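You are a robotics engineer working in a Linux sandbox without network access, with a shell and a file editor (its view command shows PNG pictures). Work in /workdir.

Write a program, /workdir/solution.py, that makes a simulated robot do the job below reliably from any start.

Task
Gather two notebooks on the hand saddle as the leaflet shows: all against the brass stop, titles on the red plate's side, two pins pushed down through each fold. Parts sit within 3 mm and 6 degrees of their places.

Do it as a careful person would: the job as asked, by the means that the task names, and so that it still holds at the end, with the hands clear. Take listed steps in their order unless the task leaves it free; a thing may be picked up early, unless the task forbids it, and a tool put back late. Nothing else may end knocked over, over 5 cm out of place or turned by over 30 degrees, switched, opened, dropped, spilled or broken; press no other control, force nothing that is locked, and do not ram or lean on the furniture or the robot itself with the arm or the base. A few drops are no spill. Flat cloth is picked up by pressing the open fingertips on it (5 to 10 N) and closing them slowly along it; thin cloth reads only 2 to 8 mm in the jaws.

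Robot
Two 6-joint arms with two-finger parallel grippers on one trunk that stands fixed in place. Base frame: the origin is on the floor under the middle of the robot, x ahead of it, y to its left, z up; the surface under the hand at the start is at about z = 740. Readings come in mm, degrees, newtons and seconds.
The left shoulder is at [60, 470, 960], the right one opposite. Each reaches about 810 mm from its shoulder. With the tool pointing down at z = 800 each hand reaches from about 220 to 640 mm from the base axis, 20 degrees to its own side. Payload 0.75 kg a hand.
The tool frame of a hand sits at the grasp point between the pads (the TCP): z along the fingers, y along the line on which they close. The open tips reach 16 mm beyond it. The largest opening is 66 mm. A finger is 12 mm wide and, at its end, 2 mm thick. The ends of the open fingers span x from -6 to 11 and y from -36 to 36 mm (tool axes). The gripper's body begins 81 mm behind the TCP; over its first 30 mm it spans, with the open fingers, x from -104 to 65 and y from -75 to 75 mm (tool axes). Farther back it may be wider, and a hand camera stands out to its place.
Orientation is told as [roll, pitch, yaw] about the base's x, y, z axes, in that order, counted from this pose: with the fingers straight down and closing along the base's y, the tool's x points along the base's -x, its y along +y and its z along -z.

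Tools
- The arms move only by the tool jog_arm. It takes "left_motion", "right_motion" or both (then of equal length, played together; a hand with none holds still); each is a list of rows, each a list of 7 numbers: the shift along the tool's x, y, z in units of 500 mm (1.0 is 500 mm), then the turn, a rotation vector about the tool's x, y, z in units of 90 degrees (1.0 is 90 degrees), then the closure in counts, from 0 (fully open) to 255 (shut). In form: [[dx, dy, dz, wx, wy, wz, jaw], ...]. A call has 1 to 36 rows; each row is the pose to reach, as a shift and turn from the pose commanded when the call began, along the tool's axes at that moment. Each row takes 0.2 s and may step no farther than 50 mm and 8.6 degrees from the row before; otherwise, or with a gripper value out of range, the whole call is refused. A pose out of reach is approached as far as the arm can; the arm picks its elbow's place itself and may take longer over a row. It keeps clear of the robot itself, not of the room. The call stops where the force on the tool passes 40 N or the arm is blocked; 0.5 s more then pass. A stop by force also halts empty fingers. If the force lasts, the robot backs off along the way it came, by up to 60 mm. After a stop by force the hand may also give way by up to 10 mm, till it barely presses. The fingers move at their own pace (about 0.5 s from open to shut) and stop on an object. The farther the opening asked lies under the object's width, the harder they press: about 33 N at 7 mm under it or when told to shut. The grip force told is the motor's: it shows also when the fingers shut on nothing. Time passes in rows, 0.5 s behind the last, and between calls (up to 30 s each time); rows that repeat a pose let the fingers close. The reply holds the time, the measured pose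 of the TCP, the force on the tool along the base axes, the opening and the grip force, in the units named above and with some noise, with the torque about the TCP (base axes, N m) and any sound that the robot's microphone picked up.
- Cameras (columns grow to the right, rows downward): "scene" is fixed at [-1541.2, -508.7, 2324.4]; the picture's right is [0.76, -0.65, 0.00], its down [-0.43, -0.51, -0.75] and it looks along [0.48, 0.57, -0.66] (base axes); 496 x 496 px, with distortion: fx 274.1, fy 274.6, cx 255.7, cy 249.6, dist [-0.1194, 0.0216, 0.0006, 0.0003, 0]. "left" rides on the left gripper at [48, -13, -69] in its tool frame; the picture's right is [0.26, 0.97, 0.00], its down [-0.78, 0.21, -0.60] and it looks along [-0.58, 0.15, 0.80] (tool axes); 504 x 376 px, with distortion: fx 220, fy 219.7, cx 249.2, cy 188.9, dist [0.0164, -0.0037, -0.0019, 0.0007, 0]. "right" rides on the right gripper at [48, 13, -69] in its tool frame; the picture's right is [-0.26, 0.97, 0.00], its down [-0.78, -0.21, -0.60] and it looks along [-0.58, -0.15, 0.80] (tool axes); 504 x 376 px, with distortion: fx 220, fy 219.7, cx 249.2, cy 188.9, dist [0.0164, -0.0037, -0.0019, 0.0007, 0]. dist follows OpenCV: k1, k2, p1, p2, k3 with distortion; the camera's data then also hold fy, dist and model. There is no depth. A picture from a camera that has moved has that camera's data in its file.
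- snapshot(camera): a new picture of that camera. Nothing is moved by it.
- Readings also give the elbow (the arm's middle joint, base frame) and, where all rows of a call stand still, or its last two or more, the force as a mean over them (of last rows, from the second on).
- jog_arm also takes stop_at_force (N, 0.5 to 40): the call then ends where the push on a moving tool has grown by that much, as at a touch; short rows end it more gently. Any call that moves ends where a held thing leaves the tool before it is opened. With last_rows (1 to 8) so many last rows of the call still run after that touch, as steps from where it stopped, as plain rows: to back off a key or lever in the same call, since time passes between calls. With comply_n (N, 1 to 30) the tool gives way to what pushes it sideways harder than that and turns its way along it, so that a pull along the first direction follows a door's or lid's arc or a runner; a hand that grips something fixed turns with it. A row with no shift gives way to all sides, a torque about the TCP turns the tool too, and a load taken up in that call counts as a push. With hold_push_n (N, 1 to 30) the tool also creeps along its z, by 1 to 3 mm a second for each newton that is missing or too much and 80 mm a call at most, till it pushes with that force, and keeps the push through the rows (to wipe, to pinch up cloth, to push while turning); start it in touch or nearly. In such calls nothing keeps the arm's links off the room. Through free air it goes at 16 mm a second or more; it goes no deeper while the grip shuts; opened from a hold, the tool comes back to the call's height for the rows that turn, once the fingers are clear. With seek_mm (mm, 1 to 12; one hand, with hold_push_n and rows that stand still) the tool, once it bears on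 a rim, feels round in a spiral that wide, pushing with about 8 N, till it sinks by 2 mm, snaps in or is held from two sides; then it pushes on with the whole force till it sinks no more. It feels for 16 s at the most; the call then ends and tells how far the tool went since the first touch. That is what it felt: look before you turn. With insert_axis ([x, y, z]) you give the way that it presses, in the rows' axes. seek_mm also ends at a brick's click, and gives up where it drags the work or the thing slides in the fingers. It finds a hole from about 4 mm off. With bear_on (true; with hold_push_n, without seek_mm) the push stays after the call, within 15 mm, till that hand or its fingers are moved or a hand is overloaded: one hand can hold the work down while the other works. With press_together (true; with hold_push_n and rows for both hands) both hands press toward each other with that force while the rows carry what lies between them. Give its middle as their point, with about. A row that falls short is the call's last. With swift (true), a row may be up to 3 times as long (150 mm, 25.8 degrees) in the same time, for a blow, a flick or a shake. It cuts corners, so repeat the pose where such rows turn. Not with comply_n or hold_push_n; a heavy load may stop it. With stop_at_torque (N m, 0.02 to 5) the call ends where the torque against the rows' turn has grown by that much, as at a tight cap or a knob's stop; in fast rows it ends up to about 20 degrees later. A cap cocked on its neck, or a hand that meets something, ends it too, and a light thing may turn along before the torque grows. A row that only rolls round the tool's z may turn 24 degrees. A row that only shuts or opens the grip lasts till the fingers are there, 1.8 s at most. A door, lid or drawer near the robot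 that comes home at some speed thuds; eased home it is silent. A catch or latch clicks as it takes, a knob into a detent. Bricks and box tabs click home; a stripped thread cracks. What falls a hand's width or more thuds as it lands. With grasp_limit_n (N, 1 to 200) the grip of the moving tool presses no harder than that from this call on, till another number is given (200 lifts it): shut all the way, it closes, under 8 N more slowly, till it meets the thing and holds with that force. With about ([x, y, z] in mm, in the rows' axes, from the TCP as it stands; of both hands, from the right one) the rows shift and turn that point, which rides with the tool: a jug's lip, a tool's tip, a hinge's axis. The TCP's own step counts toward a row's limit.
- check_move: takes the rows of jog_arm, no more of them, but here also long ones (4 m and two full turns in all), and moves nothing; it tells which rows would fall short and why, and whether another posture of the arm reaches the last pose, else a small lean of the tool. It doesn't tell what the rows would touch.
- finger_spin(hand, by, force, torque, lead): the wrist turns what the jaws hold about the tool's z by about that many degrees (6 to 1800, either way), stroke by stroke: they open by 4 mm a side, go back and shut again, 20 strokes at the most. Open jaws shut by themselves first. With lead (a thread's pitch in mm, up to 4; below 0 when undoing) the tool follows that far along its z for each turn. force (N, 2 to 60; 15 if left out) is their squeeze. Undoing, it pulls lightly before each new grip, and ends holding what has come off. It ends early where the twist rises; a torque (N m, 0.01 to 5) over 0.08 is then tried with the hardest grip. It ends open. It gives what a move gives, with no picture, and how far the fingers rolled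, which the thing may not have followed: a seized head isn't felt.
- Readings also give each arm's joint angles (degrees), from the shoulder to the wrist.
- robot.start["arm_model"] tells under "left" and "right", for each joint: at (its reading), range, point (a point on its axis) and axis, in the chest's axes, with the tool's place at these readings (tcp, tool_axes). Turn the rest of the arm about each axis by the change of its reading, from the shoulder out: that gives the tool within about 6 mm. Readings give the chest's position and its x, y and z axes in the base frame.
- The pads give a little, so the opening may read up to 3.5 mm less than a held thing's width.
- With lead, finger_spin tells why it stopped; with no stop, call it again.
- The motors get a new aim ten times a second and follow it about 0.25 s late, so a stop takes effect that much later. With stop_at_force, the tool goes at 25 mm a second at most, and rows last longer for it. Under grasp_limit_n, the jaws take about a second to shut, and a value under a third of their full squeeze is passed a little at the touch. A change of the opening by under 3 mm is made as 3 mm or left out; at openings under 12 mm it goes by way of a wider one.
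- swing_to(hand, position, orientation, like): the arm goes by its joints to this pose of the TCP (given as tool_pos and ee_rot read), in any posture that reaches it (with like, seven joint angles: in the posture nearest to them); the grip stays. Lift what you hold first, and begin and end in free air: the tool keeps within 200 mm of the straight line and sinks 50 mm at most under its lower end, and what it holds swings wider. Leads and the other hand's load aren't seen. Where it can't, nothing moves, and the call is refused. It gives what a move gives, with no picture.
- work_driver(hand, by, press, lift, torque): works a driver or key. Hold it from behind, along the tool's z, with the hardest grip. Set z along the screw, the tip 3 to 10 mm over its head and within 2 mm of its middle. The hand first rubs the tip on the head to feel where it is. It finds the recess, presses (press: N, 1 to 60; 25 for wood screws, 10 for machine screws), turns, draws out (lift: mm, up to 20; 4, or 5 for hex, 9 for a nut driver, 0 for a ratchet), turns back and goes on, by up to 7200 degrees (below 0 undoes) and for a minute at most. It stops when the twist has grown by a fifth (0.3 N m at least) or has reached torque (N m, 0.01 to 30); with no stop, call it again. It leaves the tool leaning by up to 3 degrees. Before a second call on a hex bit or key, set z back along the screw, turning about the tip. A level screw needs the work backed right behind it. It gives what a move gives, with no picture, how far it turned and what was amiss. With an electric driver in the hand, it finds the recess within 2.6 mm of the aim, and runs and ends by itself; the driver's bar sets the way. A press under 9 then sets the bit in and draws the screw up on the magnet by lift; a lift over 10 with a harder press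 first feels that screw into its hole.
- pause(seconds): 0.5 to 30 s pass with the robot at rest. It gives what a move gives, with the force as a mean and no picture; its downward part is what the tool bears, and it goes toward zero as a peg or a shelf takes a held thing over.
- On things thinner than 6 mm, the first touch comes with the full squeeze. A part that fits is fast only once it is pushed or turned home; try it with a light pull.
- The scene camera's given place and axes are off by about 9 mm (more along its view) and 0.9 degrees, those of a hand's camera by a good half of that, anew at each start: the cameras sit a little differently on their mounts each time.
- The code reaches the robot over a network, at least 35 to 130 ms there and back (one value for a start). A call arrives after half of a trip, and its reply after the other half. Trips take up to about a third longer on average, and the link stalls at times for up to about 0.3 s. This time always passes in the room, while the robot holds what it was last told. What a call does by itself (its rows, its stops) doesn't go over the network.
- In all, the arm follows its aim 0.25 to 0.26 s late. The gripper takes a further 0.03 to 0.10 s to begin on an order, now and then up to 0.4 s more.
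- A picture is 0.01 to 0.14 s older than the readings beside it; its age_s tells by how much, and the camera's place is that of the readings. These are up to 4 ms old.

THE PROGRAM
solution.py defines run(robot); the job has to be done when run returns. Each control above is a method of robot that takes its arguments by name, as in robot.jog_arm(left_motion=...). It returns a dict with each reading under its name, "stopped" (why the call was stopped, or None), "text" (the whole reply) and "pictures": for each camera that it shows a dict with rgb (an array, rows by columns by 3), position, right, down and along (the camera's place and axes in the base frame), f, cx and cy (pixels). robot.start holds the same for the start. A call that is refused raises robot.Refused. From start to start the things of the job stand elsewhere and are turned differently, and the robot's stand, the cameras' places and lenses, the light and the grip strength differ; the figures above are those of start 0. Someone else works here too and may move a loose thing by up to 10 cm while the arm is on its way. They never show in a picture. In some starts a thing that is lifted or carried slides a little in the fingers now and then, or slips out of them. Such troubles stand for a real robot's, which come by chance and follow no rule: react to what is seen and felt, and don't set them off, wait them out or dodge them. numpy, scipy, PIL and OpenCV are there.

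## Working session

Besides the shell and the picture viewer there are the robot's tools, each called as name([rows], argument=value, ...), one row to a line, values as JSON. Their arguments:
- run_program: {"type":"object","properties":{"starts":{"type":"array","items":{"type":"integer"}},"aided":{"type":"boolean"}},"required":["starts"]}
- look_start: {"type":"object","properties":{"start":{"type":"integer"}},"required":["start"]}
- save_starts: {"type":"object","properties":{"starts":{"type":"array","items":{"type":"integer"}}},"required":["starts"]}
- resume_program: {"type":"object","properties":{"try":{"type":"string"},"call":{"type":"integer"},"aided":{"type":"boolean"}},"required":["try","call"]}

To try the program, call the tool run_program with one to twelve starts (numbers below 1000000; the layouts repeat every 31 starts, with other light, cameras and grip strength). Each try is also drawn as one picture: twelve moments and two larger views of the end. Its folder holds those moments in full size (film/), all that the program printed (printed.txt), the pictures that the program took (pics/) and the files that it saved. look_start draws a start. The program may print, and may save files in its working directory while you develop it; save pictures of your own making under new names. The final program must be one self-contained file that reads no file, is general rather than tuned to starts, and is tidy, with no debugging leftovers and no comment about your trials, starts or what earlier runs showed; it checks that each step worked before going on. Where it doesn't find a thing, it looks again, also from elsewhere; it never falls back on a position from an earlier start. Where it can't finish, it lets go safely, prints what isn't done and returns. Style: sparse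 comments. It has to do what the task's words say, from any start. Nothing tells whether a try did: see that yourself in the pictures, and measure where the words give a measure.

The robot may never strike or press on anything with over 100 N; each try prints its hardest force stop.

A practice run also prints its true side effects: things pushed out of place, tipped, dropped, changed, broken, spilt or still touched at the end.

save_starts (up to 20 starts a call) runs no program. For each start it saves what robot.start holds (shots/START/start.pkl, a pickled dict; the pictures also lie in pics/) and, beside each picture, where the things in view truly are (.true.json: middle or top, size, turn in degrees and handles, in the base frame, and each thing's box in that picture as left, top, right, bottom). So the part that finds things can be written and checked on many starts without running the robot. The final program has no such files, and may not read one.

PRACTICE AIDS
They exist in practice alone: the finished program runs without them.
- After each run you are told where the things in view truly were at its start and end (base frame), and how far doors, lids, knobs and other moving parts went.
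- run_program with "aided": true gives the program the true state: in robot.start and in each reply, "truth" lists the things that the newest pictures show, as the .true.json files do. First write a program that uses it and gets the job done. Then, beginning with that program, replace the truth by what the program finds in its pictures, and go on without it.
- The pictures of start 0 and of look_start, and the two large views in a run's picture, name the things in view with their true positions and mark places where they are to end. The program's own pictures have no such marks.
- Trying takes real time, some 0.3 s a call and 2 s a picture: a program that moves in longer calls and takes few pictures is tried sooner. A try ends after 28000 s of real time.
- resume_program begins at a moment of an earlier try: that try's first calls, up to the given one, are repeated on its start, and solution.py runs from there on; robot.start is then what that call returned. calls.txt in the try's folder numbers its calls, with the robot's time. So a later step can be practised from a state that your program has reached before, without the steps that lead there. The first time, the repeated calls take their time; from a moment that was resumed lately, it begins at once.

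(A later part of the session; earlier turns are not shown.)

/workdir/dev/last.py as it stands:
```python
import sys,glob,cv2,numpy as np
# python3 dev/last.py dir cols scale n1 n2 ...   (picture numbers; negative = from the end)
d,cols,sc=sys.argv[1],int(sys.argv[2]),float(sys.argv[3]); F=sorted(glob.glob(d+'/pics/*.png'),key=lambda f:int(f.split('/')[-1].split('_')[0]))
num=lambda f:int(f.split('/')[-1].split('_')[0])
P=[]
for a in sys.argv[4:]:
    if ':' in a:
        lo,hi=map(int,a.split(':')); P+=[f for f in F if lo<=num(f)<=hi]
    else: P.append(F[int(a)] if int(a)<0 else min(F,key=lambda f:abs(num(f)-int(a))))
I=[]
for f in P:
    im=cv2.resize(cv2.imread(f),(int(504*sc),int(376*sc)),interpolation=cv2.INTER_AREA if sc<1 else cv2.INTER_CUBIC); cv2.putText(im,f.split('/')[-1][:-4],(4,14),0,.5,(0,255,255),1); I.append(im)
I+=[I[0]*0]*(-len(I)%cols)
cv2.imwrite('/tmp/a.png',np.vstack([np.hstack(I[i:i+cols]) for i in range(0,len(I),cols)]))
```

View /tmp/a.png

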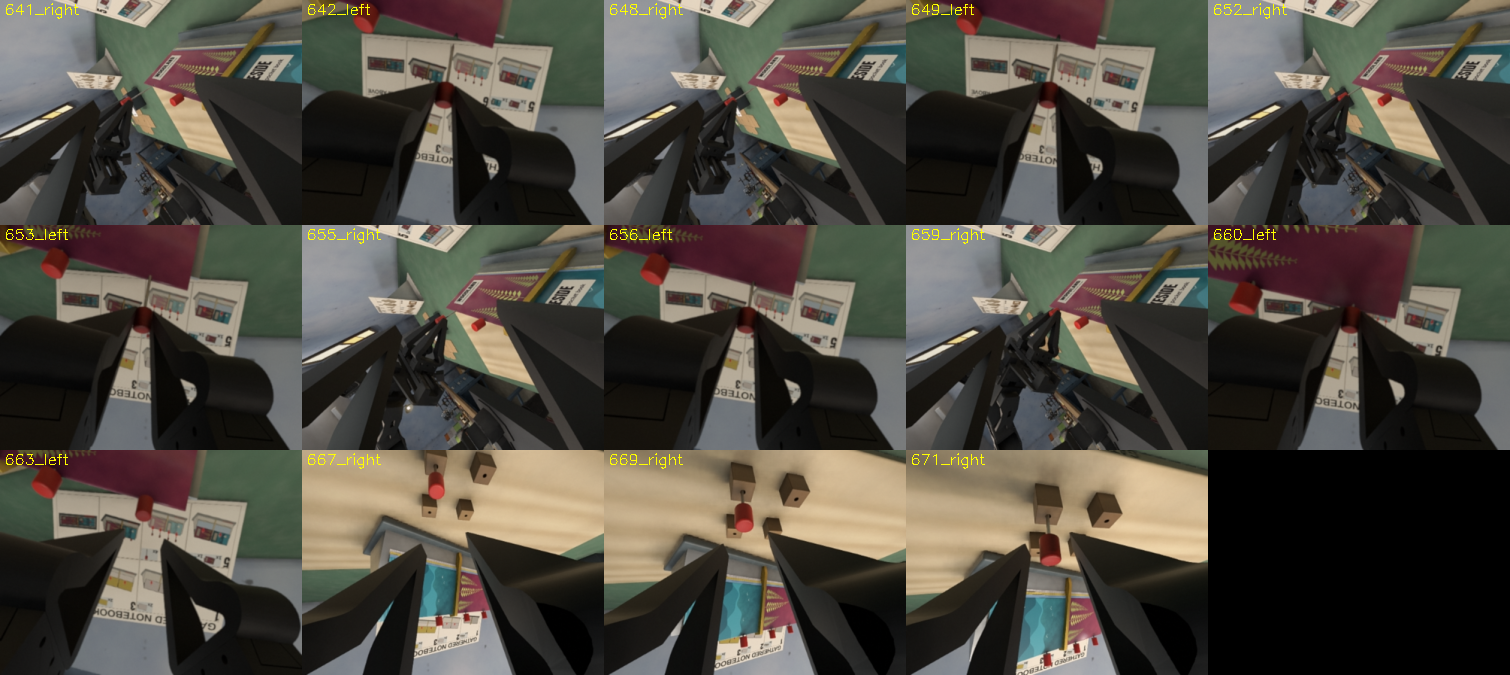

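```bash
cd /workdir && grep -n -i "swing" runs/059_start302/calls.txt | tail -42 | head -14 | tr '\n' ';'; python3 dev/last.py runs/059_start302 5 0.6 455:545; for s in 300 301 302 303 304 305 306 307 308 309; do echo $s swings $(grep -c swing runs/059_start$s/calls.txt); done; grep -v "jog_arm$\|snapshot$\|swing_to$" runs/059_start301/calls.txt | head
```

```text
491:491 884.8 s swing_to;493:493 887.4 s swing_to;494:494 894.8 s swing_to;496:496 896.6 s swing_to;498:498 898.5 s swing_to;500:500 900.5 s swing_to;502:502 902.9 s swing_to;503:503 904.9 s swing_to;505:505 906.7 s swing_to;507:507 908.5 s swing_to;509:509 910.6 s swing_to;511:511 912.8 s swing_to;512:512 923.7 s swing_to;514:514 925.4 s swing_to;300 swings 25
301 swings 36
302 swings 139
303 swings 51
304 swings 31
305 swings 32
306 swings 23
307 swings 21
308 swings 34
309 swings 26
```

View /tmp/a.png

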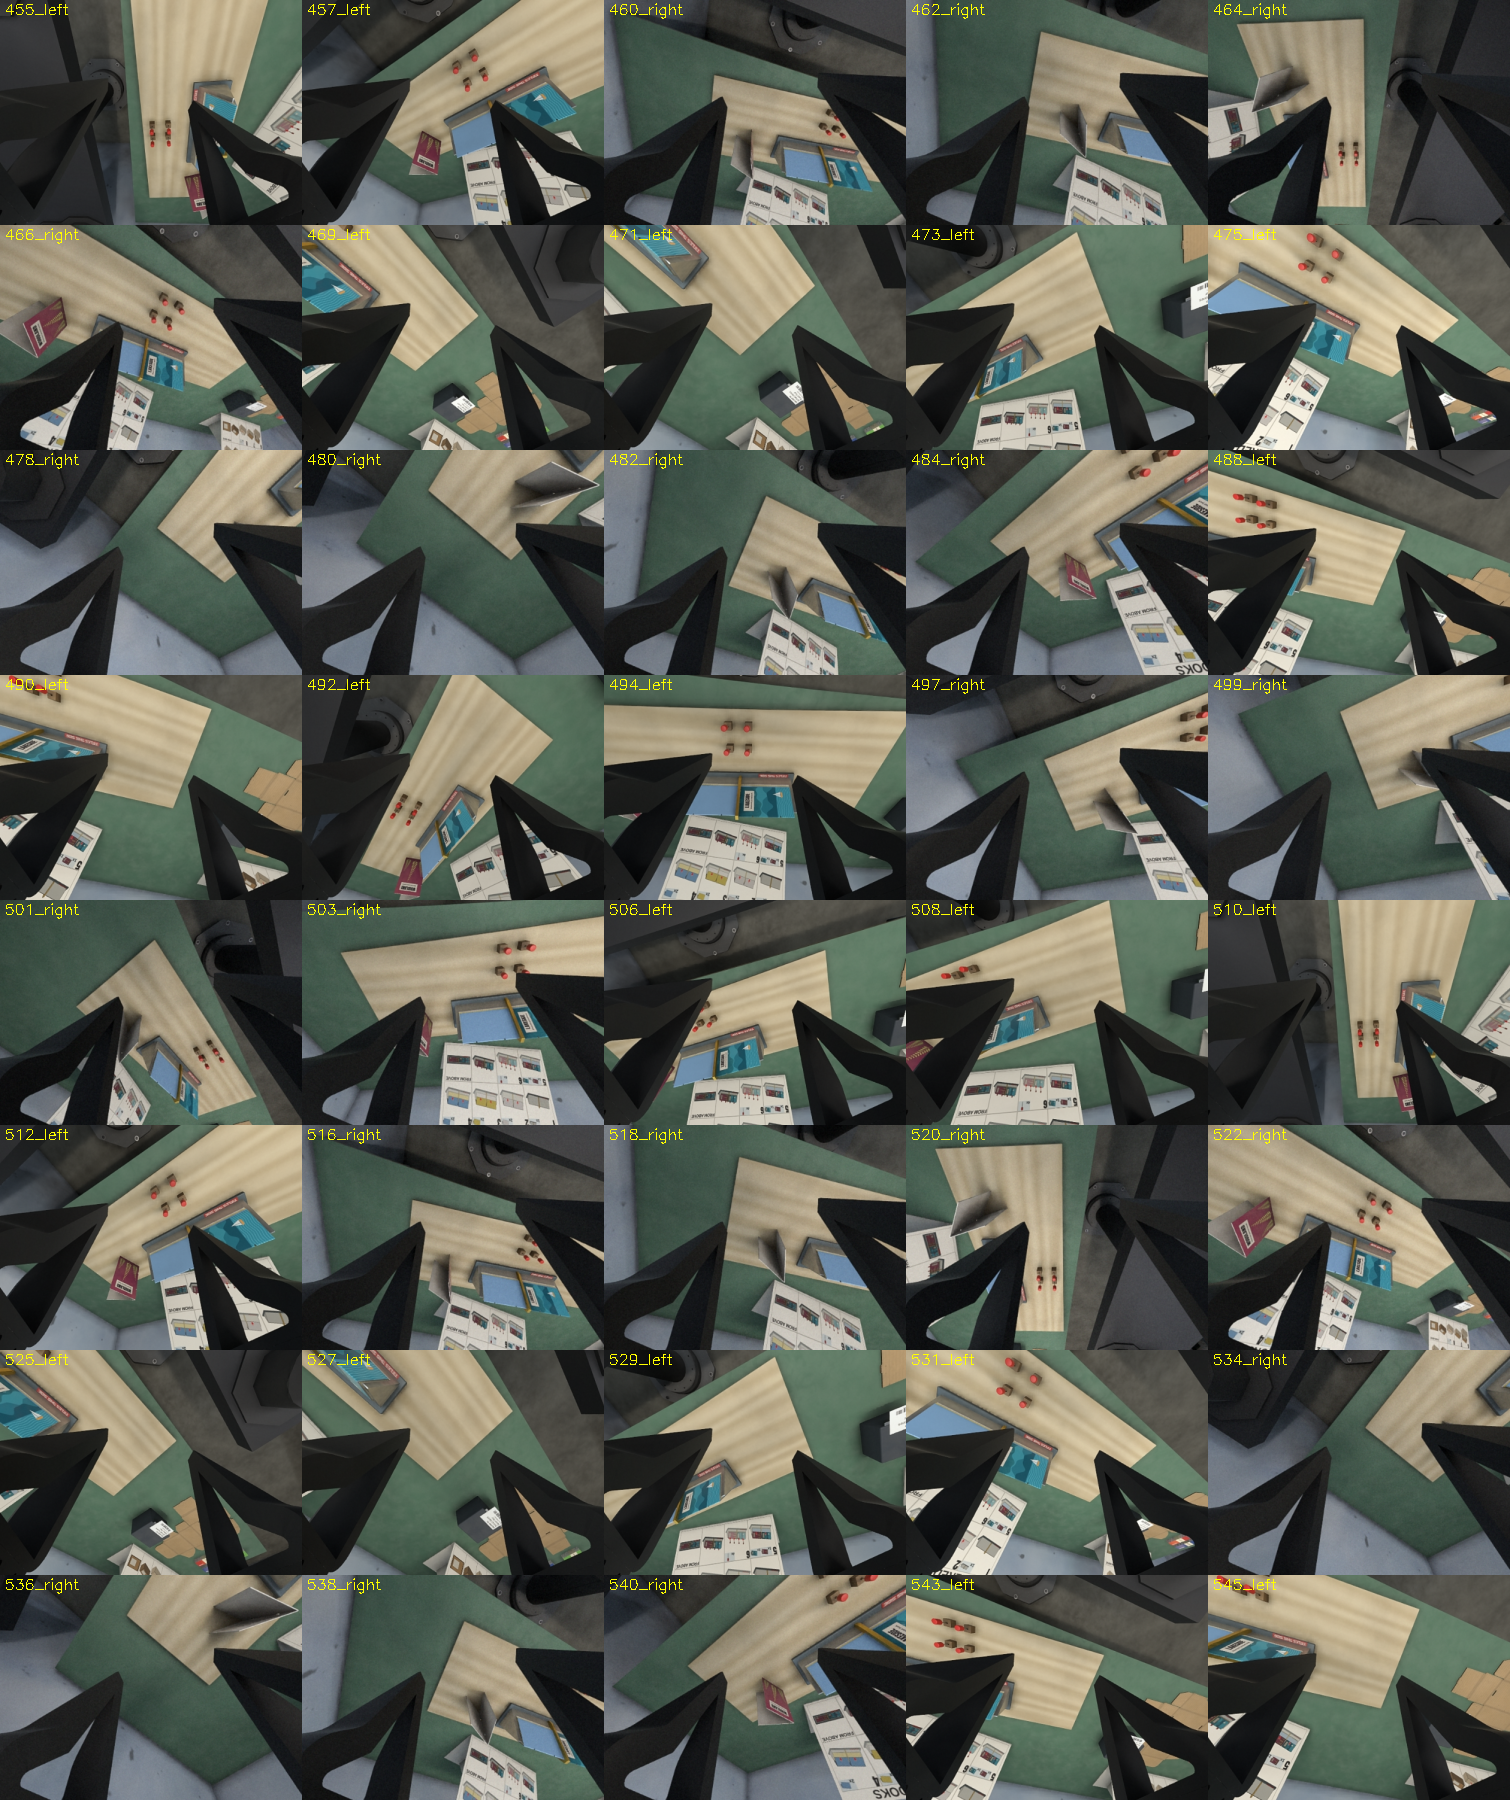

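```bash
cd /workdir && awk '{print $1,$2,$4}' runs/059_start302/calls.txt | sed -n 335,402p | tr '\n' ';'; python3 dev/last.py runs/059_start302 4 0.7 385:440
```

```text
335 661.0 snapshot;336 663.0 jog_arm;337 663.2 snapshot;338 664.8 jog_arm;339 667.0 jog_arm;340 668.7 jog_arm;341 670.4 jog_arm;342 670.5 snapshot;343 673.2 jog_arm;344 674.1 swing_to;345 675.3 jog_arm;346 676.7 jog_arm;347 683.2 jog_arm;348 684.6 jog_arm;349 686.3 swing_to;350 686.5 snapshot;351 688.1 swing_to;352 688.2 snapshot;353 689.9 swing_to;354 690.0 snapshot;355 691.9 swing_to;356 692.0 snapshot;357 694.1 swing_to;358 695.8 jog_arm;359 697.4 swing_to;360 697.5 snapshot;361 699.1 swing_to;362 699.3 snapshot;363 701.0 swing_to;364 701.1 snapshot;365 703.0 swing_to;366 703.1 snapshot;367 705.3 swing_to;368 711.0 swing_to;369 711.1 snapshot;370 712.8 swing_to;371 712.9 snapshot;372 714.7 swing_to;373 714.8 snapshot;374 716.8 swing_to;375 716.9 snapshot;376 719.3 swing_to;377 721.6 swing_to;378 721.7 snapshot;379 723.4 swing_to;380 723.5 snapshot;381 725.3 swing_to;382 725.4 snapshot;383 727.4 swing_to;384 727.5 snapshot;385 730.0 swing_to;386 738.2 swing_to;387 738.3 snapshot;388 740.1 swing_to;389 740.2 snapshot;390 741.9 swing_to;391 742.0 snapshot;392 744.1 swing_to;393 744.3 snapshot;394 746.4 swing_to;395 748.4 swing_to;396 748.5 snapshot;397 750.2 swing_to;398 750.3 snapshot;399 752.0 swing_to;400 752.1 snapshot;401 754.1 swing_to;402 754.2 snapshot;
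```

View /tmp/a.png

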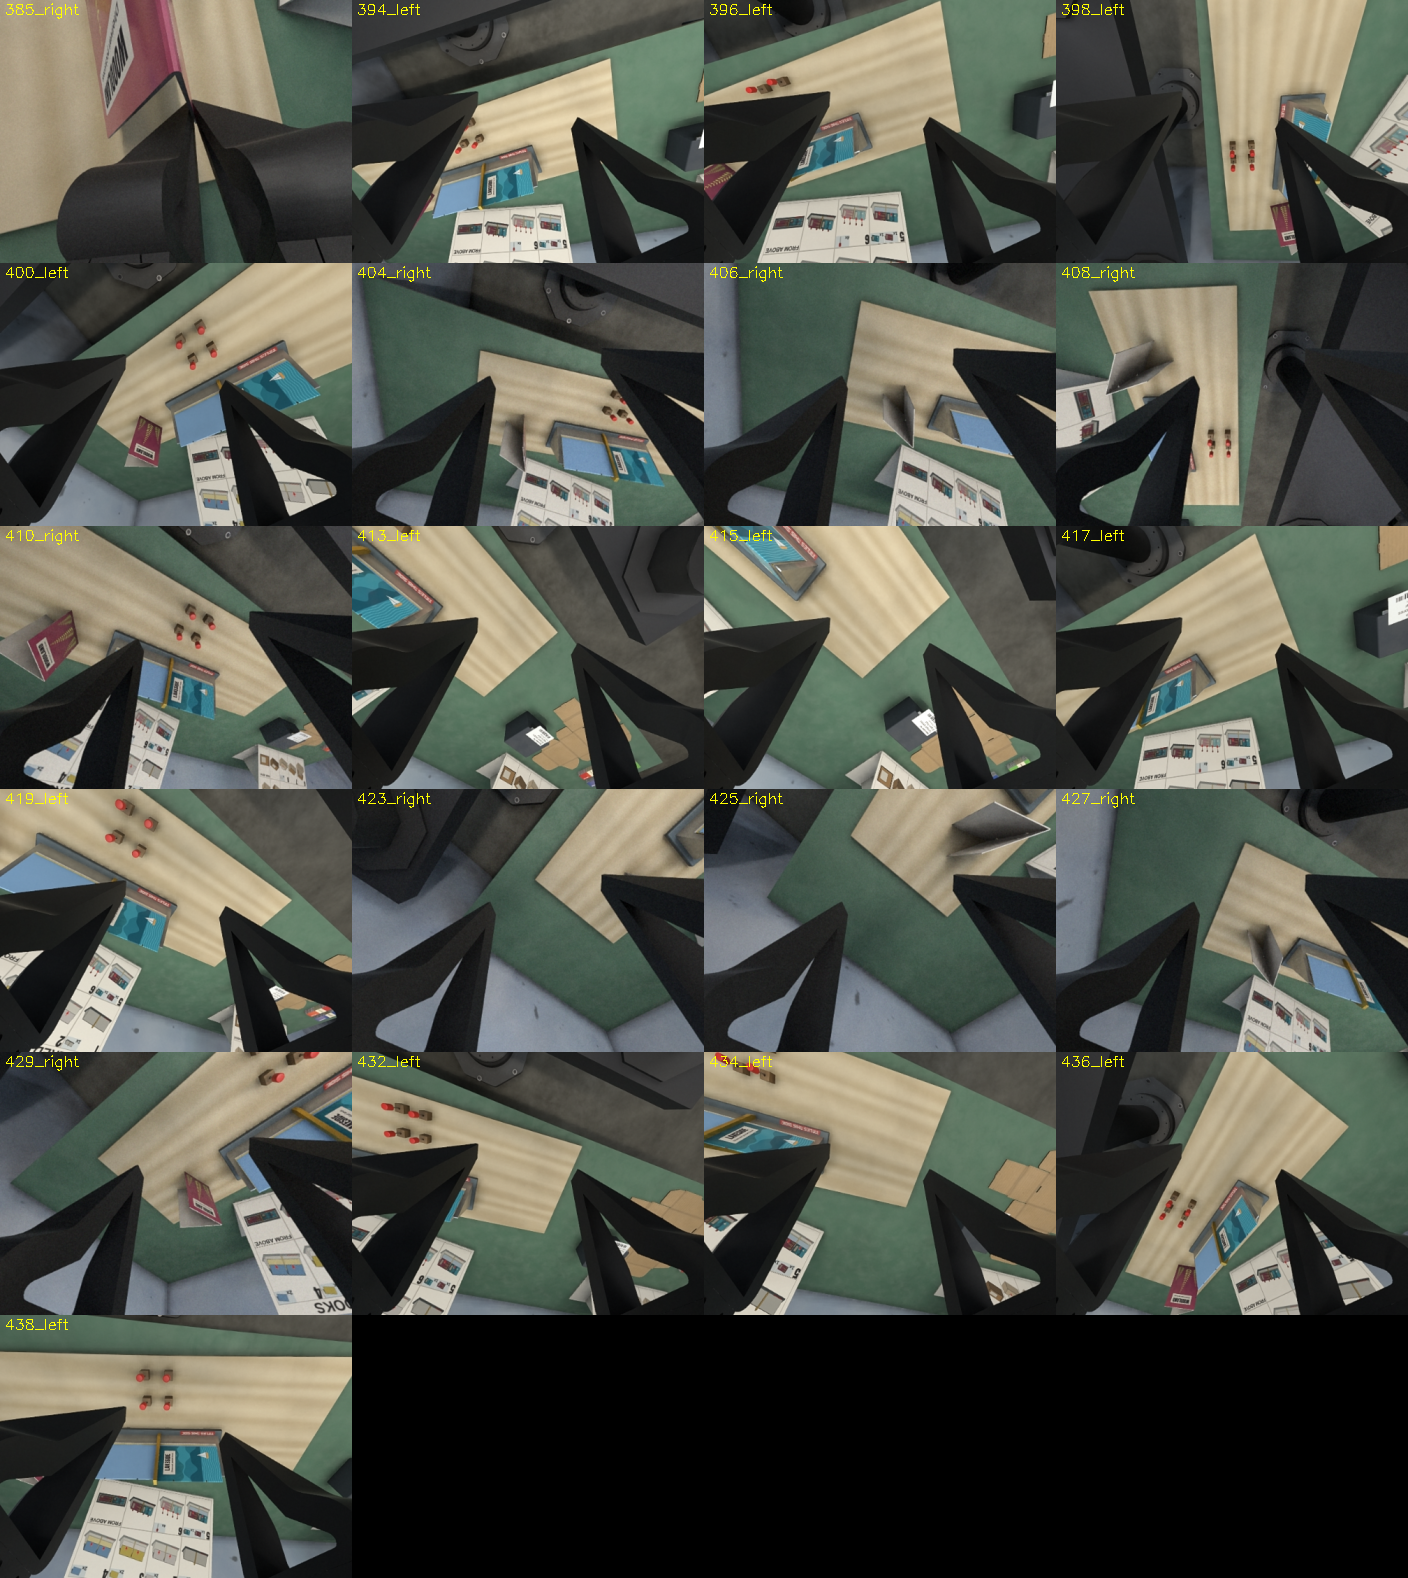

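```bash
cd /workdir && sed -n '/finding things/,$p' src/b_vision.py | sed -n 1,135p
```

```text
# ---------------------------------------------------------------- finding things

def leaf_points(xs, depths):
    """Points on both outer faces of a fold, by their depth under the ridge."""
    g = grid(xs, (-1, 1), depths)
    return np.c_[g[:, 0], g[:, 1] * (1.1 + g[:, 2] * SLOPE), FOLD_HEIGHT - g[:, 2]]


def template(kind, colour):
    """Groups of points with the colour that they should show and their weight."""
    if kind == "saddle":
        g = grid((-145, -100, -55, 55, 100, 145), (-1, 1), (15, 60, 100))
        stop = grid([0], (-1, 1), (8, 35, 60, 85, 110))
        rim = np.r_[grid(np.linspace(-150, 150, 9), [0], [RIDGE_Z]), grid(np.linspace(-150, 150, 7), (-55, 55), [5]),
                    grid((-165, 165), (-35, 0, 35), [5])]
        return [(np.c_[g[:, 0], g[:, 1] * g[:, 2] * SLOPE, RIDGE_Z - g[:, 2]], colour, 0.6),
                (np.c_[stop[:, 0], stop[:, 1] * (2 + stop[:, 2] * SLOPE), 144 - stop[:, 2]], "brass", 0.8),
                (rim, "edge", 0.6)]
    if kind == "pin":
        head = np.array([(0, 0, -2), (0, 0, -8), (0, 0, -14), (4, 0, -8), (-4, 0, -8), (0, 4, -8), (0, -4, -8)], float)
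        return [(head, "red", 1.6), (np.c_[ring(24, 6), np.full(6, -8)], "red", -0.6)]
    rim = np.r_[leaf_points((-70, 70), (15, 43, 70)), leaf_points((-50, -17, 17, 50), [FOLD_HEIGHT]),
                grid((-50, -17, 17, 50), [0], [FOLD_HEIGHT])]
    beyond = np.r_[leaf_points((-84, 84), (10, 45, 80)), grid((-50, 0, 50), [0], [FOLD_HEIGHT + 22])]
    return [(leaf_points((-64, -32, 0, 32, 64), (7, 43, 79)), colour, 1.3), (rim, "edge", 0.7), (beyond, colour, -0.5)]


def rests(tries, z):
    """Rotations and positions for rows of x, y, yaw and, if given, pitch, roll and rise."""
    full = np.pad(tries, ((0, 0), (0, 6 - tries.shape[1])))
    return Rotation.from_euler("ZYX", full[:, 2:5], degrees=True).as_matrix(), np.c_[full[:, :2], z + full[:, 5]]


def match(views, groups, rots, places):
    total = 0
    for points, colour, weight in groups:
        world = (points @ rots.transpose(0, 2, 1) + places[:, None]).astype(np.float32)
        seen, shown = 0, 0
        for view in views:
            pixels = view.project(world, view.camera.astype(np.float32))
            clear = view.at(view.clear, pixels)
            seen, shown = seen + clear.sum(1), shown + (clear * view.at(view.colour(colour), pixels)).sum(1)
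        total = total + weight * shown / (seen + 0.25 * len(points))
    return total


def refine(views, groups, guess, spread, tilts):
    """Score and pose of the best match near a guess."""
    def score(tries):
        return match(views, groups, *rests(tries, guess[2, 3]))

    first = np.r_[guess[:2, 3], Rotation.from_matrix(guess[:3, :3]).as_euler("ZYX", degrees=True), 0]
    best, top = climb(score, first, (spread, spread, 6, 0, 0, 0), 5, 200)
    if tilts:
        tilted, higher = climb(score, best - (0, 0, 0, 0, 0, 2), (5, 5, 3, 4, 7, 3), 9, 300)
        if higher > top + 0.06 and (np.hypot(*tilted[3:5]) > 3.5 or tilted[5] < TABLE_Z - BOARD_Z + 2):
            best, top = tilted, higher
    rots, places = rests(best[None], guess[2, 3])
    return top, pose(rots[0], places[0])


def search(views, kind, colour, centre, count, z=BOARD_Z):
    """Likely poses of a thing round the board's centre, each with its score (about 1.5 when right)."""
    groups = template(kind, colour)
    step, apart = (5, 25) if kind == "pin" else (12, 55)
    spots = grid(*[np.arange(c - e, c + e + 1, step) for c, e in zip(centre, (290, 560))])
    probe = {"pin": groups[:1], "saddle": groups[1:2]}.get(kind, [(grid([0], [0], (25, 50, 75)), colour, 1)])
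    merit = match(views, probe, *rests(np.c_[spots, np.zeros(len(spots))], z))
    spots = spots[np.argsort(-merit)[:220 * count]]
    yaws = [0] if kind == "pin" else np.arange(0, 180, 12)
    tries = np.c_[np.repeat(spots, len(yaws), 0), np.tile(yaws, len(spots))]
    merit, found = match(views, groups, *rests(tries, z)), []
    for _ in range(count + 2):
        first = tries[merit.argmax()]
        merit[np.linalg.norm(tries[:, :2] - first[:2], axis=1) < apart] = -9
        found.append(refine(views, groups, standing(*first, z), 0.6 * step, kind in FOLDS))
    return found


def stray_heads(views, centre, count):
    """Scores and poses of pin heads at any height."""
    groups, found = template("pin", "red"), []
    for z in np.arange(TABLE_Z + 14, BOARD_Z + 215, 14):
        for top, m in distinct(search(views, "pin", "red", centre, count, z), 18):
            if top > 0.5:
                place, top = climb(lambda tries: match(views, groups, np.eye(3)[None], tries), m[:3, 3], np.full(3, 5.0), 5, 150)
                found.append((top, shift(*place)))
    return found


def pin_poses(views, head):
    """The likeliest poses of a pin whose head is at about this place."""
    shaft = grid([0], [0], np.linspace(3 - PIN_LENGTH, -PIN_HEAD - 4, 10))
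    groups = [(points + (0, 0, PIN_HEAD / 2), colour, weight) for points, colour, weight in (
        (np.concatenate([np.c_[ring(5, 6), np.full(6, z)] for z in (-1.5, 1.5 - PIN_HEAD)]), "red", 1.5),
        (np.concatenate([np.c_[ring(11, 6), np.full(6, z)] for z in (3, -3 - PIN_HEAD)]), "red", -1),
        (shaft, "line", 1.5))]

    def frames(tries):
        return Rotation.from_euler("ZY", tries[:, 3:], degrees=True).as_matrix(), tries[:, :3]

    def score(tries):
        return match(views, groups, *frames(tries))

    ways = grid(np.arange(0, 360, 4), np.arange(3, 92, 4))
    head = climb(lambda tries: score(np.c_[tries, np.zeros((len(tries), 2))]), head, np.full(3, 4.0), 6, 300)[0]
    tries = np.c_[np.tile(head, (len(ways), 1)), ways]
    merit, axes, poses = score(tries), frames(tries)[0][:, :, 2], []
    for _ in range(4):
        first = merit.argmax()
        merit[axes @ axes[first] > 0.9] = -9
        best, top = climb(score, tries[first], (1.5, 1.5, 1.5, 3, 3), 7, 300)
        poses.append((top, pose(frames(best[None])[0][0], best[:3]) @ shift(z=PIN_HEAD / 2)))
    return sorted(poses, key=lambda item: -item[0])


def distinct(found, apart):
    kept = []
    for top, m in sorted(found, key=lambda item: -item[0]):
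        if all(np.linalg.norm(m[:2, 3] - other[:2, 3]) > apart for _, other in kept):
            kept.append((top, m))
    return kept


def wooden(tones):
    return (tones[..., 0] > -4) & (tones[..., 0] < 26) & (tones[..., 1] > -40) & (tones[..., 1] < -6) & (tones[..., 2] > 450)


def board_border(view, hue):
    """Rays through the pixels where bright wood of this hue meets the green table."""
    red, blue, light = np.moveaxis(view.tone, -1, 0)
    wood = wooden(view.tone) & (np.abs(red - hue[0]) < 7) & (blue - hue[1] < 6.5) & (blue - hue[1] > -12)
    table = (red < -9) & (red > -36) & (blue > -32) & (blue < -4) & (light > 370)
    wood, table = (cv2.dilate(light * cv2.erode((m & (view.clear > 0)).astype(np.uint8), np.ones((5, 5))), np.ones((9, 9)))
                   for m in (wood, table))
```

```bash
cd /workdir && sed -n 1,200p src/d_plan.py
```

```text
# ---------------------------------------------------------------- choosing grasps

PINCH_DEPTH, DRAG_DEPTH, FOLD_OPENING, LEAF_OPENING = 3.0, 9.0, 36.0, 12.0
HOVER, GLIDE, WORST = 108.0, 16.0, 55.0
AIRBORNE = 14.0  # the cost of carrying a fold high up by its spine, from where it may drop
BOARD_PLACES = grid(np.arange(-360, 361, 30), np.arange(-120, 121, 10), np.arange(0, 360, 22.5))
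NEARBY = grid(np.arange(-48, 49, 12), np.arange(-48, 49, 12), np.arange(-105, 106, 15))
Grasps = namedtuple("Grasps", "takes holds costs opening risk on_leaf", defaults=[False])
Plan = namedtuple("Plan", "cost hand grasps grasp goal tool")
NO_PLAN = Plan(np.inf, None, None, None, None, None)


def strain(hand, tools, margin=0):
    """How awkward each tool pose is; infinite where the arm cannot take it."""
    q, reach = joints(hand, tools), stretch(hand, tools) + margin
    room = np.minimum(q - JOINT_LOW, JOINT_HIGH - q).min(-1)
    cost = (np.maximum(reach - 575, 0) / 16) ** 2 + (np.maximum(reach - STEADY_REACH, 0) / 3) ** 2
    cost += (np.maximum(20 - room, 0) / 10) ** 2 + (np.maximum(32 - q[..., 4], 0) / 12) ** 2
    return np.where((reach < REACH) & (room > 6), cost, np.inf)


def spine_poses(rows, depth, share=1):
    """Tool poses in a fold's frame. The fingers lean along the ridge, so that one corner of each meets the spine."""
    return np.array([shift(offset, 0, FOLD_HEIGHT - depth) @ turn(0, across * share) @ turn(1, along * way)
                     @ turn(2, 90 - 90 * side) @ DOWN @ shift(*-TIP + (4.9 * side * way, 0, 0))
                     for along, across, offset, way, side in rows])


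def spine_grasps():
    """Poses in which a fold is taken by the middle of its spine and then held, and what speaks against each."""
    rows = grid(np.arange(20, 61, 5), np.arange(-16, 17, 4), (-5, 0, 5), (1, -1), (1, -1))
    costs = (((rows[:, :3] - (28, 0, 0)) / (22, 5, 3)) ** 2).sum(1) + 2
    return Grasps(spine_poses(rows, PINCH_DEPTH), spine_poses(rows, PINCH_DEPTH, 0), costs, FOLD_OPENING, 1.2)


def ridge_grasps():
    """Grasps for drawing a fold along the saddle, which bears it; they may lie deeper and off its middle."""
    rows = grid(np.arange(12, 77, 8), np.arange(-30, 31, 6), np.arange(-60, 61, 15), (1, -1), (1, -1))
    poses = spine_poses(rows, DRAG_DEPTH)
    return Grasps(poses, poses, (((rows[:, :3] - (20, 0, 0)) / (25, 9, 45)) ** 2).sum(1), FOLD_OPENING, 0.0)


def leaf_grasps():
    """Grasps on both faces of one leaf, at an end of the fold; one finger reaches under the leaf.

    For the sake of reach the fingers may come rolled against the leaf; it turns to lie flat between them.
    """
    rows, fingers, ridge = [], finger_points(LEAF_OPENING, 25), shift(z=FOLD_HEIGHT - 1.5)
    for end, leaf, side, lean, depth, overlap, roll in grid((1, -1), (1, -1), (1, -1), (25, 32, 40, 50, 60, 70),
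                                                            (40, 50, 60, 70), (5, 9), (0, 8, 16)):
        take, hold = (ridge @ turn(0, 20 * leaf) @ shift(end * (FOLD_LENGTH / 2 - overlap), 0, 4 - depth) @ turn(0, angle * leaf)
                      @ shift(z=-4) @ turn(1, end * lean) @ turn(2, 90 - 90 * side * end) @ DOWN @ shift(*-TIP - (4.9 * side, 0, 0))
                      for angle in (roll, 0))
        leaves = Obstacles([(ridge @ turn(0, angle), hull(grid((-70, 70), (-0.6, 0.6), (-90, 1.5)))) for angle in (-20, 20)])
        if leaves.distance(apply(take, fingers)) > 2.5:
            cost = ((lean - 42) / 24) ** 2 + ((depth - 58) / 25) ** 2 + (9 - overlap) / 3 + (1 - side) / 2 + (roll / 6) ** 2
            rows.append((take, hold, cost))
    return Grasps(*map(np.array, zip(*rows)), LEAF_OPENING, 0.3, True)


LEAVES, PINCHES, DRAGS = leaf_grasps(), spine_grasps(), ridge_grasps()


def backed(plan, distance):
    """The plan's grasp, drawn back along the way by which the fingers come."""
    return plan.grasp @ shift(z=-distance) if plan.grasps.on_leaf else raised(plan.grasp, distance)


def clearance(hand, tool, opening, obstacles, others):
    """Least room round the hand: the body to everything, the fingers to all but what they work on."""
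    body = np.r_[apply(tool, BODY), arm_points(hand, tool)]
    fingers = np.r_[finger_points(opening), finger_points(opening / 3)]
    return min(obstacles.distance(body) - 4, others.distance(apply(tool, fingers)))


def crowding(room):
    return np.inf if room < 5 else (max(18 - room, 0) / 7) ** 2


def cheapest(plans):
    return min(plans, key=lambda plan: plan.cost, default=NO_PLAN)


def toil(hand, grasps, starts, goals):
    """The cost of carrying a fold between these tool poses."""
    turned = np.abs(joints(hand, goals) - joints(hand, starts)).max(-1)
    return grasps.risk * (np.linalg.norm((goals - starts)[..., :3, 3], axis=-1) + turned) / 110


class Planner:
    """Chooses hand and grasp for carrying one fold. A goal is a pair of a cost and the fold's pose."""

    def __init__(self, scene, fold):
        saddle = scene.things[1]
        self.scene, self.fold, self.stop = scene, fold, scene.frame(saddle)[:3, 3]
        self.all, self.own = Obstacles(scene.solids([fold])), Obstacles([(np.eye(4), fold.shape.hulls[0])])
        self.upright = Obstacles([solid for solid in scene.solids([fold, scene.things[0]]) if solid[1] is not TABLE])
        self.beside = Obstacles([solid for solid in scene.solids([fold] + [t for t in scene.things if t.parent is saddle])
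                                 if solid[1] is not saddle.shape.hulls[1]])

    def crowding(self, hand, grasps, place, grasp):
        room = clearance(hand, place @ grasp, grasps.opening, self.all, self.all if grasps.on_leaf else self.beside)
        return crowding(room) + crowding(self.own.distance(apply(grasp, BODY)) + 2)

    def strain(self, hand, grasps, place):
        """The cost of each grasp at a place. On the saddle only the outer end is free."""
        cost = strain(hand, place @ grasps.holds)
        if place[2, 3] < BOARD_Z + 20:
            return cost
        stop = apply(inv(place), self.stop)[0]
        cost += grasps.risk * np.minimum(strain(hand, raised(place, BOARD_Z + 50 + HOVER - place[2, 3]) @ grasps.holds), 4)
        if grasps.on_leaf:
            return np.where(grasps.holds[:, 0, 3] * stop > 0, np.inf, cost)
        return cost + 1.2 * (grasps.holds[:, 0, 0] * stop < 0)

    def carry(self, start, goals, grasps, bound):
        options = []
        for hand in (hand for hand in HANDS if all(thing.parent != hand for thing in self.scene.things)):
            takes = start @ grasps.takes
            pick = grasps.costs + strain(hand, takes, self.scene.shortfall(hand) + 4 * (grasps is PINCHES))
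            for failed in (grasp for user, grasp in self.fold.failures if user == hand):
                pick += 3 * np.exp(-(((grasps.takes - failed) * (1.5, 1.5, 1.5, 0.02)) ** 2).sum((1, 2)))
            for extra, goal in goals if pick.min() < bound else ():
                costs = pick + extra + self.strain(hand, grasps, goal) + toil(hand, grasps, takes, goal @ grasps.holds)
                options += [(costs[k], hand, k, goal) for k in np.flatnonzero(costs < bound)]
        best, picks = NO_PLAN._replace(cost=bound), {}
        for cost, hand, k, goal in sorted(options, key=lambda option: option[0])[:2500]:
            if cost >= best.cost:
                break
            if (hand, k) not in picks:
                picks[hand, k] = self.crowding(hand, grasps, start, grasps.takes[k])
            if cost + picks[hand, k] < best.cost:
                cost += picks[hand, k] + self.crowding(hand, grasps, goal, grasps.holds[k])
                best = cheapest([best, Plan(cost, hand, grasps, grasps.takes[k], goal, goal @ grasps.holds[k])])
        return best if best.hand else NO_PLAN

    def direct(self, start, goals, bound=WORST):
        """The better of a leaf grasp and a spine grasp, each with its own list of goals."""
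        leaf = self.carry(start, goals[0], LEAVES, bound)
        return cheapest([leaf, self.carry(start, goals[1], PINCHES, min(bound, leaf.cost))])

    def free(self, way, points):
        rooms = [self.upright.distance(apply(m, points)) for m in way]
        return min(rooms) > min(rooms[0] - 1, 5)

    def glide(self, start, plan):
        """The tool's straight way to a place on the board with the fold just above it, unless something is in it."""
        way, grasp = [raised(m, GLIDE) for m in line(start, plan.goal)], inv(plan.goal) @ plan.tool
        tools = [within_reach(plan.hand, m @ blend(plan.grasp, grasp, t)) for m, t in zip(way, np.linspace(0, 1, len(way)))]
        q = joints(plan.hand, np.array(tools))
        smooth = np.abs(np.diff(q, axis=0)).max() < 20 and ((q > JOINT_LOW) & (q < JOINT_HIGH)).all()
        return tools if smooth and self.free(way, FOLD_RIM) and self.free(tools, BODY) else None

    def guess(self, places, goals, kinds, spine=0.0):
        """Rough costs of carrying between each of the places and the goals."""
        guesses = np.full(len(places), np.inf)
        ends = [[self.beside.distance(apply(place, grid([end], (-12, 12), (60, 90)))) for place in places] for end in (-105, 105)]
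        tight = (np.maximum(22 - np.array(ends), 0) / 9) ** 2
        for (grasps, options), hand in itertools.product(zip(kinds, goals), HANDS):
            table = np.array([extra + grasps.costs + self.strain(hand, grasps, goal) for extra, goal in options])
            for k in np.argsort(table.min(0))[:160]:
                goal = options[table[:, k].argmin()][1]
                cost = table[:, k].min()
                cost += self.crowding(hand, grasps, goal, grasps.holds[k]) if cost < WORST else 0
                if cost < WORST:
                    tools = places @ grasps.holds[k]
                    cost += strain(hand, tools) + toil(hand, grasps, goal @ grasps.holds[k], tools)
                    guesses = np.minimum(guesses, cost + (tight[int(grasps.holds[k, 0, 3] > 0)] if grasps.on_leaf else spine))
        return guesses

    def relay(self, start, goals, bound=WORST):
        """The way to a free place on the board from which the fold can reach a goal; the cost is that of both ways."""
        board = self.scene.frame(self.scene.things[0])
        here = inv(board) @ start
        places = np.array([standing(*row, 0) for row in np.r_[BOARD_PLACES, NEARBY + (*here[:2, 3], heading(here))]])
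        feet = places[:, :2] @ grid((-42, 42), (-32, 32), [0], [1]).T
        places = board @ places[(np.abs(feet).max(2) < (416, 156)).all(1)]
        rooms = np.array([self.upright.distance(apply(place, FOLD_RIM)) for place in places])
        places, rooms = places[rooms > 7], rooms[rooms > 7]
        near = (np.linalg.norm((places - start)[:, :3, 3], axis=1) < 170) & (places[:, :3, 0] @ start[:3, 0] > -0.5)
        near[near] = [self.free([blend(start, place, t) for t in np.arange(0, 1, 0.2)], FOLD_RIM) for place in places[near]]
        guesses = (self.guess(places, [[(0, start)]] * 2, [kind._replace(holds=kind.takes) for kind in (LEAVES, PINCHES)], AIRBORNE * ~near)
                   + self.guess(places, goals, (LEAVES, PINCHES)) + (np.maximum(30 - rooms, 0) / 14) ** 2)
        best = NO_PLAN._replace(cost=bound)
        for _ in range(24):
            if guesses.min(initial=np.inf) >= best.cost:
                break
            place = places[guesses.argmin()]
            guesses[(np.linalg.norm((places - place)[:, :3, 3], axis=1) < 25) & (places[:, :3, 0] @ place[:3, 0] > 0.97)] = np.inf
            first = self.direct(start, [[(0, place)]] * 2, best.cost)
            if first.grasps is PINCHES and not self.glide(start, first):
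                first = self.direct(start, ([(0, place)], [(AIRBORNE, place)]), best.cost)
            if first.hand:
                best = cheapest([best, first._replace(cost=first.cost + self.direct(place, goals, best.cost - first.cost).cost)])
        return best if best.hand else NO_PLAN


PIN_OPENING = 30.0
PIN_GRIP_DEPTH = 12.0
```

```bash
cd /workdir && cmp solution.py final_v17.py && cmp solution.py runs/059_start300/solution.py
```

```text
(no output)
```

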